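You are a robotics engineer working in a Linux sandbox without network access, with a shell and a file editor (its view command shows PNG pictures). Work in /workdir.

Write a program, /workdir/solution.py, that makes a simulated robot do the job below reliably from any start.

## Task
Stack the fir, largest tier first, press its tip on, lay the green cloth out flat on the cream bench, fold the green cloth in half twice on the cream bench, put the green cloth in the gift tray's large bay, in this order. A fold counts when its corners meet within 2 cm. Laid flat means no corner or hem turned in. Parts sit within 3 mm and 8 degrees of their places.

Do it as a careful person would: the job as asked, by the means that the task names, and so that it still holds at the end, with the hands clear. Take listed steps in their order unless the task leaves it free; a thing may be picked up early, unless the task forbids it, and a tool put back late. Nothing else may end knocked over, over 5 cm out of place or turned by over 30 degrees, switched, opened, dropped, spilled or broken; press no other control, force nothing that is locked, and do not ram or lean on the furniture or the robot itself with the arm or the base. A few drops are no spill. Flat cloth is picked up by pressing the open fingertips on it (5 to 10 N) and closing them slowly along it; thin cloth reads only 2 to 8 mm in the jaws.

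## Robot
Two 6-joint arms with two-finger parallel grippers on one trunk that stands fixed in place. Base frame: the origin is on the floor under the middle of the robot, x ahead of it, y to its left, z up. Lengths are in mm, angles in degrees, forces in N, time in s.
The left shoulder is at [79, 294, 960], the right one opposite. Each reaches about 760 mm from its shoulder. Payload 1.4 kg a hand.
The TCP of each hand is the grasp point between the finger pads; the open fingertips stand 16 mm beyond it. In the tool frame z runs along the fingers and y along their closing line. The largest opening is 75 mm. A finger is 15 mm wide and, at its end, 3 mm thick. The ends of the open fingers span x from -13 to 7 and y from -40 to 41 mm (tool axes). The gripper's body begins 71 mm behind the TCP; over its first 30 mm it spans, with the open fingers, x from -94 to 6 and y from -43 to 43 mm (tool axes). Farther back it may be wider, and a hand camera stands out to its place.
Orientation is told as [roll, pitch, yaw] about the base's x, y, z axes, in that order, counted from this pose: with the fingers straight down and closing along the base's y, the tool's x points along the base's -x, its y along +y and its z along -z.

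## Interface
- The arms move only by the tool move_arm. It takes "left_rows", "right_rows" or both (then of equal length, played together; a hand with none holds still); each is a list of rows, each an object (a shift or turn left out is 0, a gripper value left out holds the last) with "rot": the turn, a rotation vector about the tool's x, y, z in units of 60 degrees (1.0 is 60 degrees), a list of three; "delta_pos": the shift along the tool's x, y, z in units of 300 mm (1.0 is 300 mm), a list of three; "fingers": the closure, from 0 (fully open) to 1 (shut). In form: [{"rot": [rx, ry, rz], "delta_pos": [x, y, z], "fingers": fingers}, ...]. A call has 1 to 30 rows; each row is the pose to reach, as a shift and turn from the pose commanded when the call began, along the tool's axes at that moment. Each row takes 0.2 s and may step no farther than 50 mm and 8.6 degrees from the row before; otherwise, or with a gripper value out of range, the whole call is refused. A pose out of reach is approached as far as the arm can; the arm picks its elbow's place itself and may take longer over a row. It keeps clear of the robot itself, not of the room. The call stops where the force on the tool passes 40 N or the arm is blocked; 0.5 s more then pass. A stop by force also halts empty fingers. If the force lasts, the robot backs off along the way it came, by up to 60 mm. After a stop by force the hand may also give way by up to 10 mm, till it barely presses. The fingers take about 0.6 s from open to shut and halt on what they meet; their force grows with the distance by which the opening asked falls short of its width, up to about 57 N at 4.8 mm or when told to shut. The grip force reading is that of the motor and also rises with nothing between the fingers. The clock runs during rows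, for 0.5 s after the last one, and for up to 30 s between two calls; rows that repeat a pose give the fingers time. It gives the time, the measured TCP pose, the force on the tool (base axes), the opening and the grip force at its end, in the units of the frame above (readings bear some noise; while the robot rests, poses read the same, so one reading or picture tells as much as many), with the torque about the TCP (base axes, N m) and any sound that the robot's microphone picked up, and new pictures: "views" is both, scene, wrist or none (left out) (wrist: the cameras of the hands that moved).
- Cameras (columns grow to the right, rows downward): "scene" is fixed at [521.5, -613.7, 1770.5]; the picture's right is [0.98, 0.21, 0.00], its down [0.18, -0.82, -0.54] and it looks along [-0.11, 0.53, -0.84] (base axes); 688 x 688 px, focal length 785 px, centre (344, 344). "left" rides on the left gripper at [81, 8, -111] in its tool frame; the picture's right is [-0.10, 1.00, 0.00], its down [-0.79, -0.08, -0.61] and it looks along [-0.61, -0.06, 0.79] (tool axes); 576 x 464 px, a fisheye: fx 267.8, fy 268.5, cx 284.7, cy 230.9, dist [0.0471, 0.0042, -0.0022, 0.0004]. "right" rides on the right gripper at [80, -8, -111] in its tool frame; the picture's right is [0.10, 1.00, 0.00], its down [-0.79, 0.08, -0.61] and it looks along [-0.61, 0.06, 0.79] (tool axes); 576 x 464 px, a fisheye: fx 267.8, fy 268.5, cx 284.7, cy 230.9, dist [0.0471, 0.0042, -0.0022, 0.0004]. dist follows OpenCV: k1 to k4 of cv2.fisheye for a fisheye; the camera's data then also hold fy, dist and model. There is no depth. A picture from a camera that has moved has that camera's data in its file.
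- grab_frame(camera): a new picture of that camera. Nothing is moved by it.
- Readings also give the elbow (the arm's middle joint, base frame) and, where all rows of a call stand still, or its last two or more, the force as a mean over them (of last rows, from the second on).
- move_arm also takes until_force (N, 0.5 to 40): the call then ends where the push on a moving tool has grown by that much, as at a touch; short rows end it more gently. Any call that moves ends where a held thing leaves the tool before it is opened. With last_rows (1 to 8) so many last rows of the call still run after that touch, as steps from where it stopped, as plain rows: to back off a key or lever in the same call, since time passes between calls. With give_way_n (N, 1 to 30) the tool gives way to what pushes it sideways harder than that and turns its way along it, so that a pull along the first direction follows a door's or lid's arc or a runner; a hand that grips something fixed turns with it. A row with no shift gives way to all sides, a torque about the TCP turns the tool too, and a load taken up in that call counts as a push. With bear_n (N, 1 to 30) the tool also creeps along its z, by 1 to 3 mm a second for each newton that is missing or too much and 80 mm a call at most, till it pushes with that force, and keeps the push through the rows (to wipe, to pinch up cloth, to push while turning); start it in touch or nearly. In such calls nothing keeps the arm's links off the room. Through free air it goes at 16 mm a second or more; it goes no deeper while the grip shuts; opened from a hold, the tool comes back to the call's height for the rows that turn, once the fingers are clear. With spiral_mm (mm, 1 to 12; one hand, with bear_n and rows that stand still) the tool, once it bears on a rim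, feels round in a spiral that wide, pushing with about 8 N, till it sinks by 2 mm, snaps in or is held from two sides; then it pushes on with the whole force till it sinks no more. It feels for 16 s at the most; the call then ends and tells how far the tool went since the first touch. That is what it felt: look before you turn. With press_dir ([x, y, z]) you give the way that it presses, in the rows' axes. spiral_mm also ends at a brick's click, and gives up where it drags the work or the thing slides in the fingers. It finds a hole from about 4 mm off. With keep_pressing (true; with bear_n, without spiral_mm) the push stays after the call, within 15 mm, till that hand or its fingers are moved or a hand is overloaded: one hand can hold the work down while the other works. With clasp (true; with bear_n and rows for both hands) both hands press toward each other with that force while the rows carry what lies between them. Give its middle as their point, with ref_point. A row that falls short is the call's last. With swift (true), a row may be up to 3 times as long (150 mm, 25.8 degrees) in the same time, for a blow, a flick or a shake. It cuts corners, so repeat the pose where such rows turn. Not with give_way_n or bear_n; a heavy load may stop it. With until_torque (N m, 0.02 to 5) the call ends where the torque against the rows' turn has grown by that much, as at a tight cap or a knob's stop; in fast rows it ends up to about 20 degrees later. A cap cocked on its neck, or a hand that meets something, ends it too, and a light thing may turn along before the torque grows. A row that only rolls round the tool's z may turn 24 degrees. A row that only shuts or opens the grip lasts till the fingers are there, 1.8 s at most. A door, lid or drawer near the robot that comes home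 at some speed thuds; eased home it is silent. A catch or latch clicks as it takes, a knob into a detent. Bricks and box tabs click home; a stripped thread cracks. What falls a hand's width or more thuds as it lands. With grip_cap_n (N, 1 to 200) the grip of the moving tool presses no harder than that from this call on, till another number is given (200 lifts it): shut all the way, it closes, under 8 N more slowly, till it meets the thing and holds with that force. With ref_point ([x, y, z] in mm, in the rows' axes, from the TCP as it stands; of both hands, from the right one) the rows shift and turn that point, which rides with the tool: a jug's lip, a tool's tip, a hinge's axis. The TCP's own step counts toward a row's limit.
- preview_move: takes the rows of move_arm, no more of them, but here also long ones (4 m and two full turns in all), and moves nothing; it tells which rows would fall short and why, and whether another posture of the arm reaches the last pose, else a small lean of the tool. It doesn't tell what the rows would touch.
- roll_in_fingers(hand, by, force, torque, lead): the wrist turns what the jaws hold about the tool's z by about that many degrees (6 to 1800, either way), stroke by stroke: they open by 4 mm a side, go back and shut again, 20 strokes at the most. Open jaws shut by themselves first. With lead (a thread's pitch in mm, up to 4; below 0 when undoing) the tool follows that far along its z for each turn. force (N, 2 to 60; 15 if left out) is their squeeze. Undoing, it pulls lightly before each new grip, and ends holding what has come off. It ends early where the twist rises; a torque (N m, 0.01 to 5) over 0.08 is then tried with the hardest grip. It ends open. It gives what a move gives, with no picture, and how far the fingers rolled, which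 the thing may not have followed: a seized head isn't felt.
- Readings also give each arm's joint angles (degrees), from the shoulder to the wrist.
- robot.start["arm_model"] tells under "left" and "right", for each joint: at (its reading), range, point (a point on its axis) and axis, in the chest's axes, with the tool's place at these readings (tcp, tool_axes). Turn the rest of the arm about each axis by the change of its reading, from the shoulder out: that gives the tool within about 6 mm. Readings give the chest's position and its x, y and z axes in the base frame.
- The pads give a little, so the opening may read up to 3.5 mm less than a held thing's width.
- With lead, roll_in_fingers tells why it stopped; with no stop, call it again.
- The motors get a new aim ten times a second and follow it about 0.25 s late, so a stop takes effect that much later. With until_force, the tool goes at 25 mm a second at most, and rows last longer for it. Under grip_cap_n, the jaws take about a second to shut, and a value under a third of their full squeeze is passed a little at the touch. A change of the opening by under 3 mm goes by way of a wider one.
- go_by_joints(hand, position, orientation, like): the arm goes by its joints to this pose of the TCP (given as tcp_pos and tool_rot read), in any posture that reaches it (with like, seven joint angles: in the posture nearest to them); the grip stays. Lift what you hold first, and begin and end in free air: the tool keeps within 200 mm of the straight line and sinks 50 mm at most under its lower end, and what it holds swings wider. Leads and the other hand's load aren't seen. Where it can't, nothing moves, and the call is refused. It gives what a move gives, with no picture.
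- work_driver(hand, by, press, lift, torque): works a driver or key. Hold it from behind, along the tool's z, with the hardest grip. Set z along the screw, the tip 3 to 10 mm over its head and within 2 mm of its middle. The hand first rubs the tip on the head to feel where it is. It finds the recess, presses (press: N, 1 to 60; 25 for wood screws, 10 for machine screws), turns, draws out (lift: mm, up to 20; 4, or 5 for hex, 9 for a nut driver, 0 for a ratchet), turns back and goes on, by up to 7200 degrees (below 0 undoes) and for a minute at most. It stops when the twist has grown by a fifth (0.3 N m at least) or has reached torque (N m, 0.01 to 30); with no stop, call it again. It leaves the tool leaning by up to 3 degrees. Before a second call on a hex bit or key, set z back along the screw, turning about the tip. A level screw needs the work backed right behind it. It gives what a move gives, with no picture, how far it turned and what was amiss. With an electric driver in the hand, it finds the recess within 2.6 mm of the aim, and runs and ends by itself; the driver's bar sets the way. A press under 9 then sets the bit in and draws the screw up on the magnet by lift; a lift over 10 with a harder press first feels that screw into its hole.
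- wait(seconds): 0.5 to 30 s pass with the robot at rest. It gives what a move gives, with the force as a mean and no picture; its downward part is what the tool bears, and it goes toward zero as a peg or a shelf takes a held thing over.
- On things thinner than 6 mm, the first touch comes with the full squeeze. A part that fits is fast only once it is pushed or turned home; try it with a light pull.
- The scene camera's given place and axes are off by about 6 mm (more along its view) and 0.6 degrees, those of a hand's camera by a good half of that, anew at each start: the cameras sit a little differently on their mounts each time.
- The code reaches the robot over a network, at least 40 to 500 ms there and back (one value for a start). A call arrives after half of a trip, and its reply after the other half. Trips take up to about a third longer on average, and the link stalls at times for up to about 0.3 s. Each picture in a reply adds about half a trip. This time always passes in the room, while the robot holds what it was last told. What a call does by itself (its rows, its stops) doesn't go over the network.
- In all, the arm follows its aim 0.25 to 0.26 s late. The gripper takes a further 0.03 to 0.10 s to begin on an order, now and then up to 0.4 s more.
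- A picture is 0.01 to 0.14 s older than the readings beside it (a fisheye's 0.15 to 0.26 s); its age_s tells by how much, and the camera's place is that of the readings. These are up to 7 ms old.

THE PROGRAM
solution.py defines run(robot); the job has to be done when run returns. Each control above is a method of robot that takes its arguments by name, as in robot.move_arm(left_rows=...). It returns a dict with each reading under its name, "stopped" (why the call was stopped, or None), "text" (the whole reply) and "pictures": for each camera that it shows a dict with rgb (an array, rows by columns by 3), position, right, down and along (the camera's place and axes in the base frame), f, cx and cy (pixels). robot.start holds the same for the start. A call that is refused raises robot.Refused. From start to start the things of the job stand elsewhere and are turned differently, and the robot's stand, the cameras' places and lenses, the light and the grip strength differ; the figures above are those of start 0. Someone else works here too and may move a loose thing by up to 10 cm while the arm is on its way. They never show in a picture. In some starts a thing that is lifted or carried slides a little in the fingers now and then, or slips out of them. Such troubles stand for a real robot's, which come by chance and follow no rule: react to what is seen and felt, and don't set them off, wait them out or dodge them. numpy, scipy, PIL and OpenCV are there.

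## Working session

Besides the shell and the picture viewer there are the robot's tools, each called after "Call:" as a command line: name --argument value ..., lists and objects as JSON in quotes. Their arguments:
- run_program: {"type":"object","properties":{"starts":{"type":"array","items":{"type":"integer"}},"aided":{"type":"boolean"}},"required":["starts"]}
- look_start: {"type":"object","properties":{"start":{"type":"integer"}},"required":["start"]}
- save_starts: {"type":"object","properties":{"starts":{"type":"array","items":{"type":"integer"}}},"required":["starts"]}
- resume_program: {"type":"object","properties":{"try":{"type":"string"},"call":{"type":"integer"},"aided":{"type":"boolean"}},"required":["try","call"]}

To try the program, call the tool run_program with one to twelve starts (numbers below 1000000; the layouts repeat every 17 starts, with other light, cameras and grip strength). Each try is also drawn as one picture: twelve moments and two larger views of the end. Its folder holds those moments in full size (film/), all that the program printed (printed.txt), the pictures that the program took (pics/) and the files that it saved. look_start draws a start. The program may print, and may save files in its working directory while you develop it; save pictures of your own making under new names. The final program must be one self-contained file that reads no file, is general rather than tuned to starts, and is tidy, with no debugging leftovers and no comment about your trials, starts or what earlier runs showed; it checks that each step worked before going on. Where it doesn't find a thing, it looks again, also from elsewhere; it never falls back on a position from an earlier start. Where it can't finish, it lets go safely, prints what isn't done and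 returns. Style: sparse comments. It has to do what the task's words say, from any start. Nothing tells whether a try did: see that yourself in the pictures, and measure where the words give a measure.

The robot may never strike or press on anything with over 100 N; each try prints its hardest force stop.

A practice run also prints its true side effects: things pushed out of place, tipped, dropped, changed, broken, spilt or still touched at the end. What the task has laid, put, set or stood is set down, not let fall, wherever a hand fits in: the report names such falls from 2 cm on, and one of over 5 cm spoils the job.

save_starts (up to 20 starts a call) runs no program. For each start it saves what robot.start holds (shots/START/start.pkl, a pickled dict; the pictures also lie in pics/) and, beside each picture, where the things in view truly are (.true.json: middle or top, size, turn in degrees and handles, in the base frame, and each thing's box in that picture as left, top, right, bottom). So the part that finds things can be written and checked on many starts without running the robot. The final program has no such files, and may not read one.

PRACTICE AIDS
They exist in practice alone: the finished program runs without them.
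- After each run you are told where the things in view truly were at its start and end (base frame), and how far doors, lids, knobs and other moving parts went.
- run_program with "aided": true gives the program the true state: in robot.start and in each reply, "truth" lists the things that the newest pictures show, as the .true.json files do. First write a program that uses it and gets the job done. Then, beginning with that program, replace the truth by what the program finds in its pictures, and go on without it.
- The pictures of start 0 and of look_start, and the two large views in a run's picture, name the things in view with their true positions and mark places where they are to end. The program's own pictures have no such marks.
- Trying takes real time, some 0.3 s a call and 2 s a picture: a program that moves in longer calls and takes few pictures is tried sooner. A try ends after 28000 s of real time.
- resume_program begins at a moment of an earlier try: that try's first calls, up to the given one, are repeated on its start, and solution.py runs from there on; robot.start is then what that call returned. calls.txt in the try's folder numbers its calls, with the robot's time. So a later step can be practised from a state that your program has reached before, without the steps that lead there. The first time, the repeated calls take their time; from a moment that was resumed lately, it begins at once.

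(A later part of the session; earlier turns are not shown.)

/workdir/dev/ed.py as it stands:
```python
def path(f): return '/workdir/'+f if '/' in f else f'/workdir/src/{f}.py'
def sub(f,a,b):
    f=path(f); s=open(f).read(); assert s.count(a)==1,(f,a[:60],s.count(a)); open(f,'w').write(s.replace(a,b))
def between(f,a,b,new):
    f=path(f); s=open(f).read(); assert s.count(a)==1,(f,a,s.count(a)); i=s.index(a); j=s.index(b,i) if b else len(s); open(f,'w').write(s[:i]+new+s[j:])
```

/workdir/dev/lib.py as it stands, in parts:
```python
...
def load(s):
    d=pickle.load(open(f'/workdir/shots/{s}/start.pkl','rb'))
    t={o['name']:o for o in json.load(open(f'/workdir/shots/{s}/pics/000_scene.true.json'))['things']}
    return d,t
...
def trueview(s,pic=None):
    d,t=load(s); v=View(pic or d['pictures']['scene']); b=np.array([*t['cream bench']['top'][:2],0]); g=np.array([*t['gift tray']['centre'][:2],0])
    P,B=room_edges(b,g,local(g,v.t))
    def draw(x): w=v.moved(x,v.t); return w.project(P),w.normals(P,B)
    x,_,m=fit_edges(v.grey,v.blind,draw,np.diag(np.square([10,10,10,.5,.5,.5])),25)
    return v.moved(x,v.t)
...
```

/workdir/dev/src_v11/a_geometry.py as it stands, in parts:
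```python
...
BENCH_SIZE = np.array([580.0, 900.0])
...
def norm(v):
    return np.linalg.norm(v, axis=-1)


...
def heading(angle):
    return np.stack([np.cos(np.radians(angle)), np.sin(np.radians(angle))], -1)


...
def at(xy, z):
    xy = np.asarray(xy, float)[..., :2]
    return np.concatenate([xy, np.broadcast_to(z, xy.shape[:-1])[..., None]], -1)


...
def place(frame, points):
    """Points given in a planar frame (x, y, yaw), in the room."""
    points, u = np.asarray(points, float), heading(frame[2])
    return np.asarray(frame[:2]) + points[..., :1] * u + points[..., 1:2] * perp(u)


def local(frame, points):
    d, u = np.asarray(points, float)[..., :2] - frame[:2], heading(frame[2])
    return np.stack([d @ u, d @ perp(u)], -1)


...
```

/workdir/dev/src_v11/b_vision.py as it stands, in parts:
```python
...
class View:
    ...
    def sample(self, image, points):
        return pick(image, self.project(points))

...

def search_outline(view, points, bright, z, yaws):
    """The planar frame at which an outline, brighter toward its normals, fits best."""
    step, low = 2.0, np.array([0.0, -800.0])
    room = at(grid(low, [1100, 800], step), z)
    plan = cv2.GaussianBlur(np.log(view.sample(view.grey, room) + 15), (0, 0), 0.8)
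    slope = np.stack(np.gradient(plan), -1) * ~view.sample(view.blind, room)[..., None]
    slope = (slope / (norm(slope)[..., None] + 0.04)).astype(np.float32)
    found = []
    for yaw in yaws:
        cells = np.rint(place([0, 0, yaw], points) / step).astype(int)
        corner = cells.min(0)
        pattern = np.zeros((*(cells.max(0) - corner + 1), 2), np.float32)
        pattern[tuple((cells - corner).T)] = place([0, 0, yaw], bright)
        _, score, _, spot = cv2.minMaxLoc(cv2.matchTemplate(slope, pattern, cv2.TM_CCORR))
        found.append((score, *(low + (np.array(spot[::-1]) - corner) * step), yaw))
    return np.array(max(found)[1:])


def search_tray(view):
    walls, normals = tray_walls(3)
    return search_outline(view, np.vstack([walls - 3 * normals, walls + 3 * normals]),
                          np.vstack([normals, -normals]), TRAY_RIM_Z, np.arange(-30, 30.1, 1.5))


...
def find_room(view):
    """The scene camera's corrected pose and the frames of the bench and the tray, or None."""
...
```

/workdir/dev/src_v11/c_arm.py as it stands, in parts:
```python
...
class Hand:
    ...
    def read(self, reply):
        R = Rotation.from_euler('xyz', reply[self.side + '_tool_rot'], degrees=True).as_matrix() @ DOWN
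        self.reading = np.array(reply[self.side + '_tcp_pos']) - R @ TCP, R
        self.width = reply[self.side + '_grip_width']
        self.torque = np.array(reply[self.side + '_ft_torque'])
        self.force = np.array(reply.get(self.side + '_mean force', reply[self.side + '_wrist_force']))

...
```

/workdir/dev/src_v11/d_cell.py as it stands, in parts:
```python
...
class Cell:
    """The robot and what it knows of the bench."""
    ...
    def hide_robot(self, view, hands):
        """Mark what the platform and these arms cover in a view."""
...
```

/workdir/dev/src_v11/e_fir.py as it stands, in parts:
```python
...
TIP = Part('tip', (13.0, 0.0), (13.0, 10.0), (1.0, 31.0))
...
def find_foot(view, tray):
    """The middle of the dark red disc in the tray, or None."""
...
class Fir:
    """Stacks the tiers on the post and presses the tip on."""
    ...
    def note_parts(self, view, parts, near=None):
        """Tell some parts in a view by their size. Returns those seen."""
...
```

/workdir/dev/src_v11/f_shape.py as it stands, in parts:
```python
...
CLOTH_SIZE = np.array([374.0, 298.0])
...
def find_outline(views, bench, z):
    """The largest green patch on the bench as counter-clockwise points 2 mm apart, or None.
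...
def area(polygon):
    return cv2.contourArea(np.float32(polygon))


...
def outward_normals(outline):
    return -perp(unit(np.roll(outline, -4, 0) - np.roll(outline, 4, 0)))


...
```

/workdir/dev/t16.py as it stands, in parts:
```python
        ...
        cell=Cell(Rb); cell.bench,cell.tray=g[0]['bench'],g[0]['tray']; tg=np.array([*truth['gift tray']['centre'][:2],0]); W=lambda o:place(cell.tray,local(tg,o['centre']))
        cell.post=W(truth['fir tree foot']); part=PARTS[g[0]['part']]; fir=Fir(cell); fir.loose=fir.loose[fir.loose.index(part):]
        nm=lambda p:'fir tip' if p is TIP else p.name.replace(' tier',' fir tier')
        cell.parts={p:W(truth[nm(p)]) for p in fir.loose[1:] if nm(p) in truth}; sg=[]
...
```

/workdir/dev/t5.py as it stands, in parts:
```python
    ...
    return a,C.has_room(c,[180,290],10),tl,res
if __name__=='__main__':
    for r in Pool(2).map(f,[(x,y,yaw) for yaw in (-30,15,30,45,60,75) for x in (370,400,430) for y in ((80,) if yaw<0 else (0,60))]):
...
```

View /workdir/dev/a.jpg

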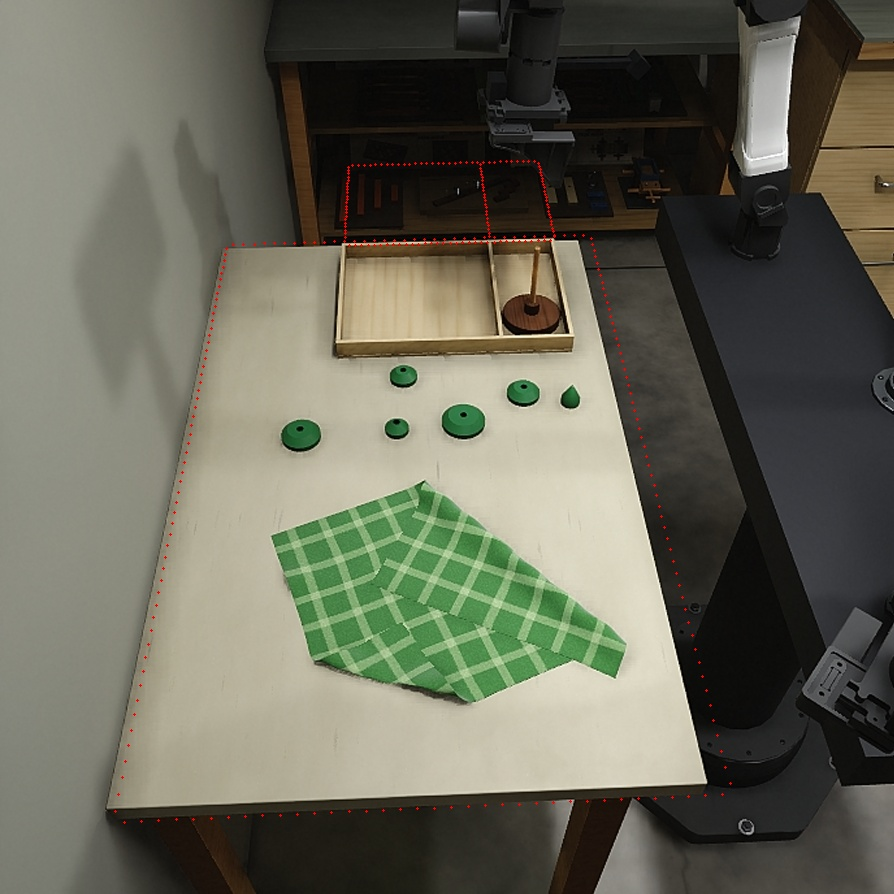

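```bash
cd /workdir/dev; python3 - <<'E'
from ed import *
sub('b_vision','''def search_outline(view, points, bright, z, yaws):
    """The planar frame at which an outline, brighter toward its normals, fits best."""''','''def search_outline(view, points, bright, z, yaws, bench=None):
    """The planar frame at which an outline, brighter toward its normals, fits best; on the bench, if one is given."""''')
sub('b_vision','''    slope = np.stack(np.gradient(plan), -1) * ~view.sample(view.blind, room)[..., None]
''','''    usable = ~view.sample(view.blind, room)
    if bench is not None:
        usable &= (np.abs(local(bench, room)) < BENCH_SIZE / 2 + 15).all(-1)
    slope = np.stack(np.gradient(plan), -1) * usable[..., None]
''')
sub('b_vision',"def search_tray(view):","def search_tray(view, bench):")
sub('b_vision',"np.arange(-30, 30.1, 1.5))","np.arange(-30, 30.1, 1.5), bench)")
s=open(path('b_vision')).read().replace("search_tray(view)\n","search_tray(view, bench)\n"); open(path('b_vision'),'w').write(s)
E
cat > t_room.py <<'E'
# perception on saved starts: room, foot, parts, cloth
from lib import *
from multiprocessing import Pool
def one(s):
    d,t=load(s)
    class Rb: start=d
    cell=Cell(Rb); v=cell.hide_robot(cell.camera,cell.hands); r=find_room(v)
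    if not r: return s,'NO ROOM',None
    cell.camera,cell.bench,cell.tray=r; v=r[0]; tg=np.array([*t['gift tray']['centre'][:2],0]); W=lambda p:place(cell.tray,local(tg,p))
    eb=norm(W(t['cream bench']['top'])-cell.bench[:2]); et=norm(cell.tray[:2]-tg[:2]); f=find_foot(v,cell.tray); ef=99 if f is None else norm(f-W(t['fir tree foot']['centre']))
    cell.post=f; fir=Fir(cell); fir.note_parts(v,fir.loose); bad=[]; ep=0
    for p in fir.loose:
        o=t.get('fir tip' if p is TIP else p.name.replace(' tier',' fir tier'))
        if o is None: continue
        c=W(o['centre'])
        if p not in cell.parts:
            if not v.sample(v.blind,at(c+30*heading(np.arange(0,360,45)),748)).any(): bad.append('miss '+p.name)
        elif norm(cell.parts[p]-c)>10: bad.append('WRONG '+p.name)
        else: ep=max(ep,norm(cell.parts[p]-c))
    o=find_outline([v],cell.bench,741); A=0 if o is None else area(o)/np.prod(CLOTH_SIZE)
    if o is not None and not v.sample(v.blind,at(o+8*outward_normals(o),741)).any() and abs(A-.64)>.035: bad.append(f'cloth {A:.2f}')
    if eb>7 or et>45 or ef>6: bad.append(f'bench {eb:.0f} tray {et:.0f} foot {ef:.0f}')
    return s,' '.join(bad),(eb,et,min(ef,9),ep,A)
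if __name__=='__main__':
    S=[int(a) for a in sys.argv[1:]] or sorted(int(p.split('/')[-1]) for p in glob.glob('/workdir/shots/*'))
    R=Pool(2).map(one,S)
    for s,b,_ in R:
        if b: print(s,b)
    print(len(R),np.round(np.percentile([r[2] for r in R if r[2]],[50,95],axis=0),2).tolist())
E
```

```text
(no output)
```

Call:
save_starts --starts '[70,2001,2002,2003,2004,2005,2006,2007,2008,2009,2010,2011,2012,2013,2014,2015,2016,2017,2018,2019]'

```text
shots/70: start.pkl, pics/000_scene.true.json, pics/000_right.true.json, pics/000_left.true.json
shots/2001: start.pkl, pics/000_scene.true.json, pics/000_right.true.json, pics/000_left.true.json
shots/2002: start.pkl, pics/000_scene.true.json, pics/000_right.true.json, pics/000_left.true.json
shots/2003: start.pkl, pics/000_scene.true.json, pics/000_right.true.json, pics/000_left.true.json
shots/2004: start.pkl, pics/000_scene.true.json, pics/000_right.true.json, pics/000_left.true.json
shots/2005: start.pkl, pics/000_scene.true.json, pics/000_right.true.json, pics/000_left.true.json
shots/2006: start.pkl, pics/000_scene.true.json, pics/000_right.true.json, pics/000_left.true.json
shots/2007: start.pkl, pics/000_scene.true.json, pics/000_right.true.json, pics/000_left.true.json
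shots/2008: start.pkl, pics/000_scene.true.json, pics/000_right.true.json, pics/000_left.true.json
shots/2009: start.pkl, pics/000_scene.true.json, pics/000_right.true.json, pics/000_left.true.json
shots/2010: start.pkl, pics/000_scene.true.json, pics/000_right.true.json, pics/000_left.true.json
shots/2011: start.pkl, pics/000_scene.true.json, pics/000_right.true.json, pics/000_left.true.json
shots/2012: start.pkl, pics/000_scene.true.json, pics/000_right.true.json, pics/000_left.true.json
shots/2013: start.pkl, pics/000_scene.true.json, pics/000_right.true.json, pics/000_left.true.json
shots/2014: start.pkl, pics/000_scene.true.json, pics/000_right.true.json, pics/000_left.true.json
shots/2015: start.pkl, pics/000_scene.true.json, pics/000_right.true.json, pics/000_left.true.json
shots/2016: start.pkl, pics/000_scene.true.json, pics/000_right.true.json, pics/000_left.true.json
shots/2017: start.pkl, pics/000_scene.true.json, pics/000_right.true.json, pics/000_left.true.json
shots/2018: start.pkl, pics/000_scene.true.json, pics/000_right.true.json, pics/000_left.true.json
shots/2019: start.pkl, pics/000_scene.true.json, pics/000_right.true.json, pics/000_left.true.json
```

```bash
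cd /workdir; ls; ls dev; wc -l src/*.py
```

```text
__pycache__
dev
pics
runs
shots
solution.py
src
start0
a.jpg
an1.py
an10.py
an11.py
an12.py
an13.py
an14.py
an15.py
an16.py
an17.py
an2.py
an3.py
an4.py
an5.py
an6.py
an7.py
an8.py
an9.py
base0.py
blob.py
build.sh
common.py
devtail.py
e.py
e1.py
e2.py
e3.py
ed.py
film.py
fits3.pkl
last.sh
lib.py
m0.jpg
m1.jpg
m2.jpg
o1.txt
o2.txt
pnp.py
rep.py
sheet.py
src_v1
src_v10
src_v11
src_v2
src_v3
src_v4
src_v5
src_v6
src_v7
src_v8
src_v9
stage.py
state.py
t.py
t10.py
t11.py
t12.py
t13.py
t14.py
t15.py
t16.py
t17.py
t18.py
t19.py
t2.py
t20.py
t3.py
t4.py
t5.py
t6.py
t7.py
t8.py
t9.py
t_room.py
th_003_start0_left.pkl
th_003_start0_right.pkl
views3.pkl
x1.py
x10.py
x11.py
x12.py
x13.py
x14.py
x15.py
x2.py
x3.py
x4.py
x5.py
x6.py
x7.py
x8.py
x9.py
xl2.py
xlib.py
xv.py
   120 src/a_geometry.py
   213 src/b_vision.py
   238 src/c_arm.py
   290 src/d_cell.py
   589 src/e_fir.py
   126 src/f_shape.py
   174 src/g_strokes.py
   427 src/h_cloth.py
    28 src/z_main.py
  2205 total
```

```bash
cd /workdir/dev; cat t_room.py; time python3 t_room.py 2>&1 | tail -50
```

```text
# perception on saved starts: room, foot, parts, cloth
from lib import *
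from multiprocessing import Pool
def one(s):
    d,t=load(s)
    class Rb: start=d
    cell=Cell(Rb); v=cell.hide_robot(cell.camera,cell.hands); r=find_room(v)
    if not r: return s,'NO ROOM',None
    cell.camera,cell.bench,cell.tray=r; v=r[0]; tg=np.array([*t['gift tray']['centre'][:2],0]); W=lambda p:place(cell.tray,local(tg,p))
    eb=norm(W(t['cream bench']['top'])-cell.bench[:2]); et=norm(cell.tray[:2]-tg[:2]); f=find_foot(v,cell.tray); ef=99 if f is None else norm(f-W(t['fir tree foot']['centre']))
    cell.post=f; fir=Fir(cell); fir.note_parts(v,fir.loose); bad=[]; ep=0
    for p in fir.loose:
        o=t.get('fir tip' if p is TIP else p.name.replace(' tier',' fir tier'))
        if o is None: continue
        c=W(o['centre'])
        if p not in cell.parts:
            if not v.sample(v.blind,at(c+30*heading(np.arange(0,360,45)),748)).any(): bad.append('miss '+p.name)
        elif norm(cell.parts[p]-c)>10: bad.append('WRONG '+p.name)
        else: ep=max(ep,norm(cell.parts[p]-c))
    o=find_outline([v],cell.bench,741); A=0 if o is None else area(o)/np.prod(CLOTH_SIZE)
    if o is not None and not v.sample(v.blind,at(o+8*outward_normals(o),741)).any() and abs(A-.64)>.035: bad.append(f'cloth {A:.2f}')
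    if eb>7 or et>45 or ef>6: bad.append(f'bench {eb:.0f} tray {et:.0f} foot {ef:.0f}')
    return s,' '.join(bad),(eb,et,min(ef,9),ep,A)
if __name__=='__main__':
    S=[int(a) for a in sys.argv[1:]] or sorted(int(p.split('/')[-1]) for p in glob.glob('/workdir/shots/*'))
    R=Pool(2).map(one,S)
    for s,b,_ in R:
        if b: print(s,b)
    print(len(R),np.round(np.percentile([r[2] for r in R if r[2]],[50,95],axis=0),2).tolist())
3 cloth 0.60
4 bench 1 tray 18 foot 19
10 bench 1 tray 10 foot 99
70 WRONG largest tier WRONG large tier WRONG middle tier WRONG small tier WRONG smallest tier WRONG tip bench 99 tray 103 foot 100
2004 bench 54 tray 4 foot 0
2006 bench 58 tray 9 foot 1
48 [[0.42, 7.38, 0.62, 2.1, 0.52], [36.49, 16.09, 6.92, 2.79, 0.62]]
real	1m20.729s
user	2m33.570s
sys	0m2.157s
```

```bash
cd /workdir; cat src/a_geometry.py src/b_vision.py
```

```text
"""Stack the fir, then flatten and fold the cloth and pack it into the gift tray.

Lengths are in mm and angles in degrees. A hand's pose is the point between
its fingertips and its rotation matrix.
"""
import copy
import itertools

import cv2
import numpy as np
from scipy.ndimage import gaussian_filter1d, map_coordinates
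from scipy.optimize import least_squares, linear_sum_assignment
from scipy.spatial.distance import cdist
from scipy.spatial.transform import Rotation

BENCH_Z = 740.0
BENCH_SIZE = np.array([580.0, 900.0])
TRAY_SIZE = np.array([336.0, 236.0])
TRAY_RIM_Z = BENCH_Z + 30
TRAY_FLOOR_Z = BENCH_Z + 5
BAY_CENTRE = np.array([50.0, 0.0])
BAY_SIZE = 224.0
SMALL_BAY = np.array([-115.0, 0.0]), np.array([94.0, BAY_SIZE])

UP = np.array([0.0, 0.0, 1.0])
DOWN = np.diag([-1.0, 1.0, -1.0])


class Failed(Exception):
    """A step that could not be done."""


# ---------------------------------------------------------------- geometry

def norm(v):
    return np.linalg.norm(v, axis=-1)


def unit(v):
    v = np.asarray(v, float)
    return v / np.maximum(norm(v), 1e-9)[..., None]


def dot(a, b):
    return (a * b).sum(-1)


def perp(v):
    return np.stack([-v[..., 1], v[..., 0]], -1)


def bearing(v):
    v = np.asarray(v)
    return np.degrees(np.arctan2(v[..., 1], v[..., 0]))


def heading(angle):
    return np.stack([np.cos(np.radians(angle)), np.sin(np.radians(angle))], -1)


def angle_between(a, b):
    return np.degrees(np.arccos(np.clip(a @ b, -1, 1)))


def wrap(angle, period=360):
    return (angle + period / 2) % period - period / 2


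def at(xy, z):
    xy = np.asarray(xy, float)[..., :2]
    return np.concatenate([xy, np.broadcast_to(z, xy.shape[:-1])[..., None]], -1)


def turn(vector):
    return cv2.Rodrigues(np.radians(np.asarray(vector, float)))[0]


def turn_of(R):
    return Rotation.from_matrix(R).as_rotvec(degrees=True)


def attitude(yaw, lean):
    """Jaws level; with a positive lean the fingers point along the yaw."""
    return turn([0, 0, yaw]) @ turn([0, -lean, 0]) @ DOWN


def place(frame, points):
    """Points given in a planar frame (x, y, yaw), in the room."""
    points, u = np.asarray(points, float), heading(frame[2])
    return np.asarray(frame[:2]) + points[..., :1] * u + points[..., 1:2] * perp(u)


def local(frame, points):
    d, u = np.asarray(points, float)[..., :2] - frame[:2], heading(frame[2])
    return np.stack([d @ u, d @ perp(u)], -1)


def ahead(frame, distance):
    return np.array([*place(frame, [distance, 0]), frame[2]])


def box(size):
    return np.array([[-1, -1], [1, -1], [1, 1], [-1, 1]]) * np.asarray(size) / 2


def along(a, b, step, margin=0.0):
    a, b = np.asarray(a, float), np.asarray(b, float)
    length = norm(b - a)
    return a + np.linspace(margin, length - margin, max(2, int(length / step)))[:, None] * unit(b - a)


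def sides(polygon, step, margin):
    """Points on a counter-clockwise polygon, with their inward normals."""
    points, inward = [], []
    for a, b in zip(polygon, np.roll(polygon, -1, 0)):
        points.append(along(a, b, step, margin))
        inward.append(np.tile(perp(unit(b - a)), (len(points[-1]), 1)))
    return np.vstack(points), np.vstack(inward)


# ------------------------------------------------------------------ vision

class View:
    """A picture with its camera."""

    def __init__(self, picture):
        self.rgb = np.asarray(picture['rgb'], np.float32)
        self.t = np.array(picture['position'], float)
        self.R = np.array([picture[k] for k in ('right', 'down', 'along')], float).T
        self.f = np.array([picture['f'], picture.get('fy', picture['f'])])
        self.c = np.array([picture['cx'], picture['cy']])
        self.lens = picture.get('dist') if picture.get('model') == 'fisheye' else None
        soft = cv2.GaussianBlur(self.rgb, (0, 0), 0.7)
        self.red, self.grey = 2 * soft[..., 0] - soft[..., 1], soft.mean(2)
        tint = (soft[..., 1] + 1) / (soft[..., 0] + 1)
        pale = (self.grey >= np.percentile(self.grey, 70)) & (np.abs(tint - 0.98) < 0.09)
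        balanced = soft[..., 0] * (np.median(tint[pale]) if pale.any() else 1)
        self.green = (soft[..., 1] - balanced) / (soft[..., 1] + balanced + 20)
        self.blind = np.ones(self.grey.shape, bool)
        self.blind[2:-2, 2:-2] = False
        if self.lens is not None:
            v, u = np.indices(self.grey.shape)
            self.blind |= np.hypot(u - self.c[0], v - self.c[1]) > 1.07 * self.f[0]

    def posed(self, t, R):
        view = copy.copy(self)
        view.t, view.R = t, R
        return view

    def moved(self, twist, pivot):
        R = turn(twist[3:6])
        return self.posed(pivot + twist[:3] + R @ (self.t - pivot), R @ self.R)

    def bend(self, angle):
        return angle * (1 + sum(k * angle ** (2 * i + 2) for i, k in enumerate(self.lens)))

    def project(self, points):
        q = (np.asarray(points, float) - self.t) @ self.R
        if self.lens is None:
            return self.c + self.f * q[..., :2] / np.maximum(q[..., 2:], 1)
        angle = np.minimum(np.arctan2(norm(q[..., :2]), q[..., 2]), 1.6)
        return self.c + self.f * unit(q[..., :2]) * self.bend(angle)[..., None]

    def rays(self, pixels):
        q = (np.asarray(pixels, float) - self.c) / self.f
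        if self.lens is not None:
            angles = np.linspace(0, 1.5, 300)
            q = unit(q) * np.tan(np.interp(norm(q), self.bend(angles), angles))[..., None]
        return unit(at(q, 1.0)) @ self.R.T

    def cast(self, pixels, z):
        rays = self.rays(pixels)
        return (self.t + rays * ((z - self.t[2]) / np.minimum(rays[..., 2:], -1e-3)))[..., :2]

    def sample(self, image, points):
        return pick(image, self.project(points))

    def normals(self, points, inward):
        """Picture normals of level edges, toward the side that inward names."""
        pixels = self.project(points)
        n = perp(unit(self.project(points + at(perp(inward), 0.0)) - pixels))
        return n * np.sign(((self.project(points + at(inward, 0.0)) - pixels) * n).sum(1))[:, None]


def pick(image, pixels):
    where = [pixels[..., 1], pixels[..., 0]]
    if image.dtype == bool:
        return map_coordinates(image.view(np.uint8), where, order=0, mode='nearest') > 0
    return map_coordinates(image, where, order=1, mode='nearest')


def grid(low, high, step):
    return np.stack(np.meshgrid(*(np.arange(a, b, step) for a, b in zip(low, high)), indexing='ij'), -1)


def scan_edges(image, blind, pixels, normals, reach, contrast):
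    """Rising edges along each normal: their offsets and their weights from 0 to 1."""
    s = np.arange(-np.ceil(reach) - 2, np.ceil(reach) + 2.1, 0.5)
    line = pixels[:, None] + s[:, None] * normals[:, None]
    profile = sum(pick(image, line + k * perp(normals)[:, None]) for k in (-1, 0, 1)) / 3
    hidden = pick(blind, line)
    rise = profile[:, 4:] - profile[:, :-4]
    a, b, c = rise[:, :-2], rise[:, 1:-1], rise[:, 2:]
    peak = (b >= a) & (b > c) & (b > contrast / 3) & ~hidden[:, :-6] & ~hidden[:, 6:]
    offsets = s[3:-3] + 0.25 * np.clip((a - c) / np.minimum(a - 2 * b + c, -1e-9), -1, 1)
    return offsets, peak * np.minimum(b / contrast, 1)


def fit_edges(image, blind, draw, cov, contrast, noise=1.0):
    """Fit a model's outline to a picture, starting from zero parameters with covariance cov.

    draw(x) gives the outline's pixels and its normals toward the brighter side.
    Returns x, the information that the picture gave, and which points were matched.
    """
    def linearise(x):
        pixels, normals = draw(x)
        steps = [((draw(x + e)[0] - pixels) * normals).sum(1) for e in np.eye(len(x)) * 0.05]
        return pixels, normals, np.array(steps).T / 0.05

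    rng = np.random.default_rng(0)
    prior = np.linalg.inv(cov)
    x, spread = np.zeros(len(cov)), 1.5 * cov
    for _ in range(12):
        pixels, normals, J = linearise(x)
        shown = ~pick(blind, pixels)
        if shown.sum() < 4:
            return x, np.zeros_like(cov), np.zeros(len(pixels), bool)
        width = np.median(np.sqrt(((J @ spread) * J).sum(1))[shown])
        if width < 0.8:
            break
        offsets, weights = scan_edges(image, blind, pixels, normals, min(4 * width + 3, 80), contrast)
        blur = max(2.0, 0.8 * width)
        score = cv2.GaussianBlur(weights, (2 * int(3 * blur) + 1, 1), blur) * blur * 2.5
        score = np.pad(np.minimum(score, 1), ((0, 0), (1, 1)))
        tries = rng.multivariate_normal(np.zeros(len(x)), spread, 1500)
        index = np.clip(np.rint(2 * tries @ J.T).astype(int) + score.shape[1] // 2, 0, score.shape[1] - 1)
        merit = score[np.arange(len(J)), index].sum(1) - 0.15 * (((x + tries) @ prior) * (x + tries)).sum(1)
        best = tries[np.argsort(merit)[-60:]]
        x, spread = x + best.mean(0), 0.9 * np.atleast_2d(np.cov(best.T)) + 0.12 * spread
    for reach in (3.0, 2.0, 1.5, 1.2):
        pixels, normals, J = linearise(x)
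        offsets, weights = scan_edges(image, blind, pixels, normals, 1.5 * reach, contrast)
        weights = weights * np.exp(-(offsets / reach) ** 2)
        rows, nearest = np.arange(len(J)), weights.argmax(1)
        offset, weight = offsets[rows, nearest], weights[rows, nearest]
        info = J.T @ (J * weight[:, None]) / noise ** 2
        x = x + np.linalg.solve(info + prior, J.T @ (weight * offset) / noise ** 2 - prior @ x)
    return x, info, weight > 0.2


def tray_walls(step):
    """Points on the middle of the tray's walls and divider, with their normals."""
    points, normals = sides(box(TRAY_SIZE - 6), step, 10)
    x = BAY_CENTRE[0] - BAY_SIZE / 2 - 3
    divider = along([x, -BAY_SIZE / 2], [x, BAY_SIZE / 2], step, 8)
    return np.vstack([points, divider]), np.vstack([normals, np.tile([1.0, 0.0], (len(divider), 1))])


def room_edges(bench, tray, eye):
    """The bench's edges and those of the tray's rim that face the eye (given in the tray's frame)."""
    points, inward = sides(box(BENCH_SIZE), 16, 10)
    walls, normals = tray_walls(10)
    normals = normals * np.where(((walls - eye) * normals).sum(1) > 0, 1, -1)[:, None]
    return (np.vstack([at(place(bench, points), BENCH_Z), at(place(tray, walls - 3 * normals), TRAY_RIM_Z)]),
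            np.vstack([place([0, 0, bench[2]], inward), place([0, 0, tray[2]], normals)]))


def search_outline(view, points, bright, z, yaws, bench=None):
    """The planar frame at which an outline, brighter toward its normals, fits best; on the bench, if one is given."""
    step, low = 2.0, np.array([0.0, -800.0])
    room = at(grid(low, [1100, 800], step), z)
    plan = cv2.GaussianBlur(np.log(view.sample(view.grey, room) + 15), (0, 0), 0.8)
    usable = ~view.sample(view.blind, room)
    if bench is not None:
        usable &= (np.abs(local(bench, room)) < BENCH_SIZE / 2 + 15).all(-1)
    slope = np.stack(np.gradient(plan), -1) * usable[..., None]
    slope = (slope / (norm(slope)[..., None] + 0.04)).astype(np.float32)
    found = []
    for yaw in yaws:
        cells = np.rint(place([0, 0, yaw], points) / step).astype(int)
        corner = cells.min(0)
        pattern = np.zeros((*(cells.max(0) - corner + 1), 2), np.float32)
        pattern[tuple((cells - corner).T)] = place([0, 0, yaw], bright)
        _, score, _, spot = cv2.minMaxLoc(cv2.matchTemplate(slope, pattern, cv2.TM_CCORR))
        found.append((score, *(low + (np.array(spot[::-1]) - corner) * step), yaw))
    return np.array(max(found)[1:])


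def search_tray(view, bench):
    walls, normals = tray_walls(3)
    return search_outline(view, np.vstack([walls - 3 * normals, walls + 3 * normals]),
                          np.vstack([normals, -normals]), TRAY_RIM_Z, np.arange(-30, 30.1, 1.5), bench)


def find_tray(view, bench):
    """The tray's frame in a view whose pose is known, or None."""
    tray = search_tray(view, bench)
    eye, count = local(tray, view.t), len(tray_walls(10)[0])

    def draw(x):
        edge, bright = (values[-count:] for values in room_edges(bench, tray + x, eye))
        return view.project(edge), view.normals(edge, bright)

    x, _, matched = fit_edges(view.grey, view.blind, draw, np.diag([9.0, 9.0, 0.6]), 25)
    return tray + x if matched.mean() > 0.4 else None


def find_room(view):
    """The scene camera's corrected pose and the frames of the bench and the tray, or None."""
    points, inward = sides(box(BENCH_SIZE), 4, 10)
    bench = search_outline(view, np.vstack([points + k * inward for k in range(-8, 9, 2)]),
                           np.tile(inward, (9, 1)), BENCH_Z, np.arange(-10, 10.1, 1.0))
    tray = search_tray(view, bench)
    eye = local(tray, view.t)

    def draw(x):
        trial = view.moved(x, view.t)
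        edge, bright = room_edges(bench + x[6:9], tray + x[9:], eye)
        return trial.project(edge), trial.normals(edge, bright)

    cov = np.diag(np.square([7, 7, 7, 0.5, 0.5, 0.5, 12, 12, 0.6, 12, 12, 0.8]))
    cov[:3, :3] += 15 ** 2 * np.outer(view.R[:, 2], view.R[:, 2])
    # The searches have already put both middles on the right pixels.
    def middles(x):
        return view.moved(x, view.t).project([at(bench + x[6:9], BENCH_Z), at(tray + x[9:], TRAY_RIM_Z)]).ravel()
    J = np.array([middles(e) - middles(0 * e) for e in np.eye(12)]).T / np.array([[5], [5], [1.5], [1.5]])
    cov = np.linalg.inv(np.linalg.inv(cov) + J.T @ J)
    x, _, matched = fit_edges(view.grey, view.blind, draw, cov, 25)
    if matched[-len(tray_walls(10)[0]):].mean() < 0.4 or matched.mean() < 0.4:
        return None
    return view.moved(x, view.t), bench + x[6:9], tray + x[9:]
```

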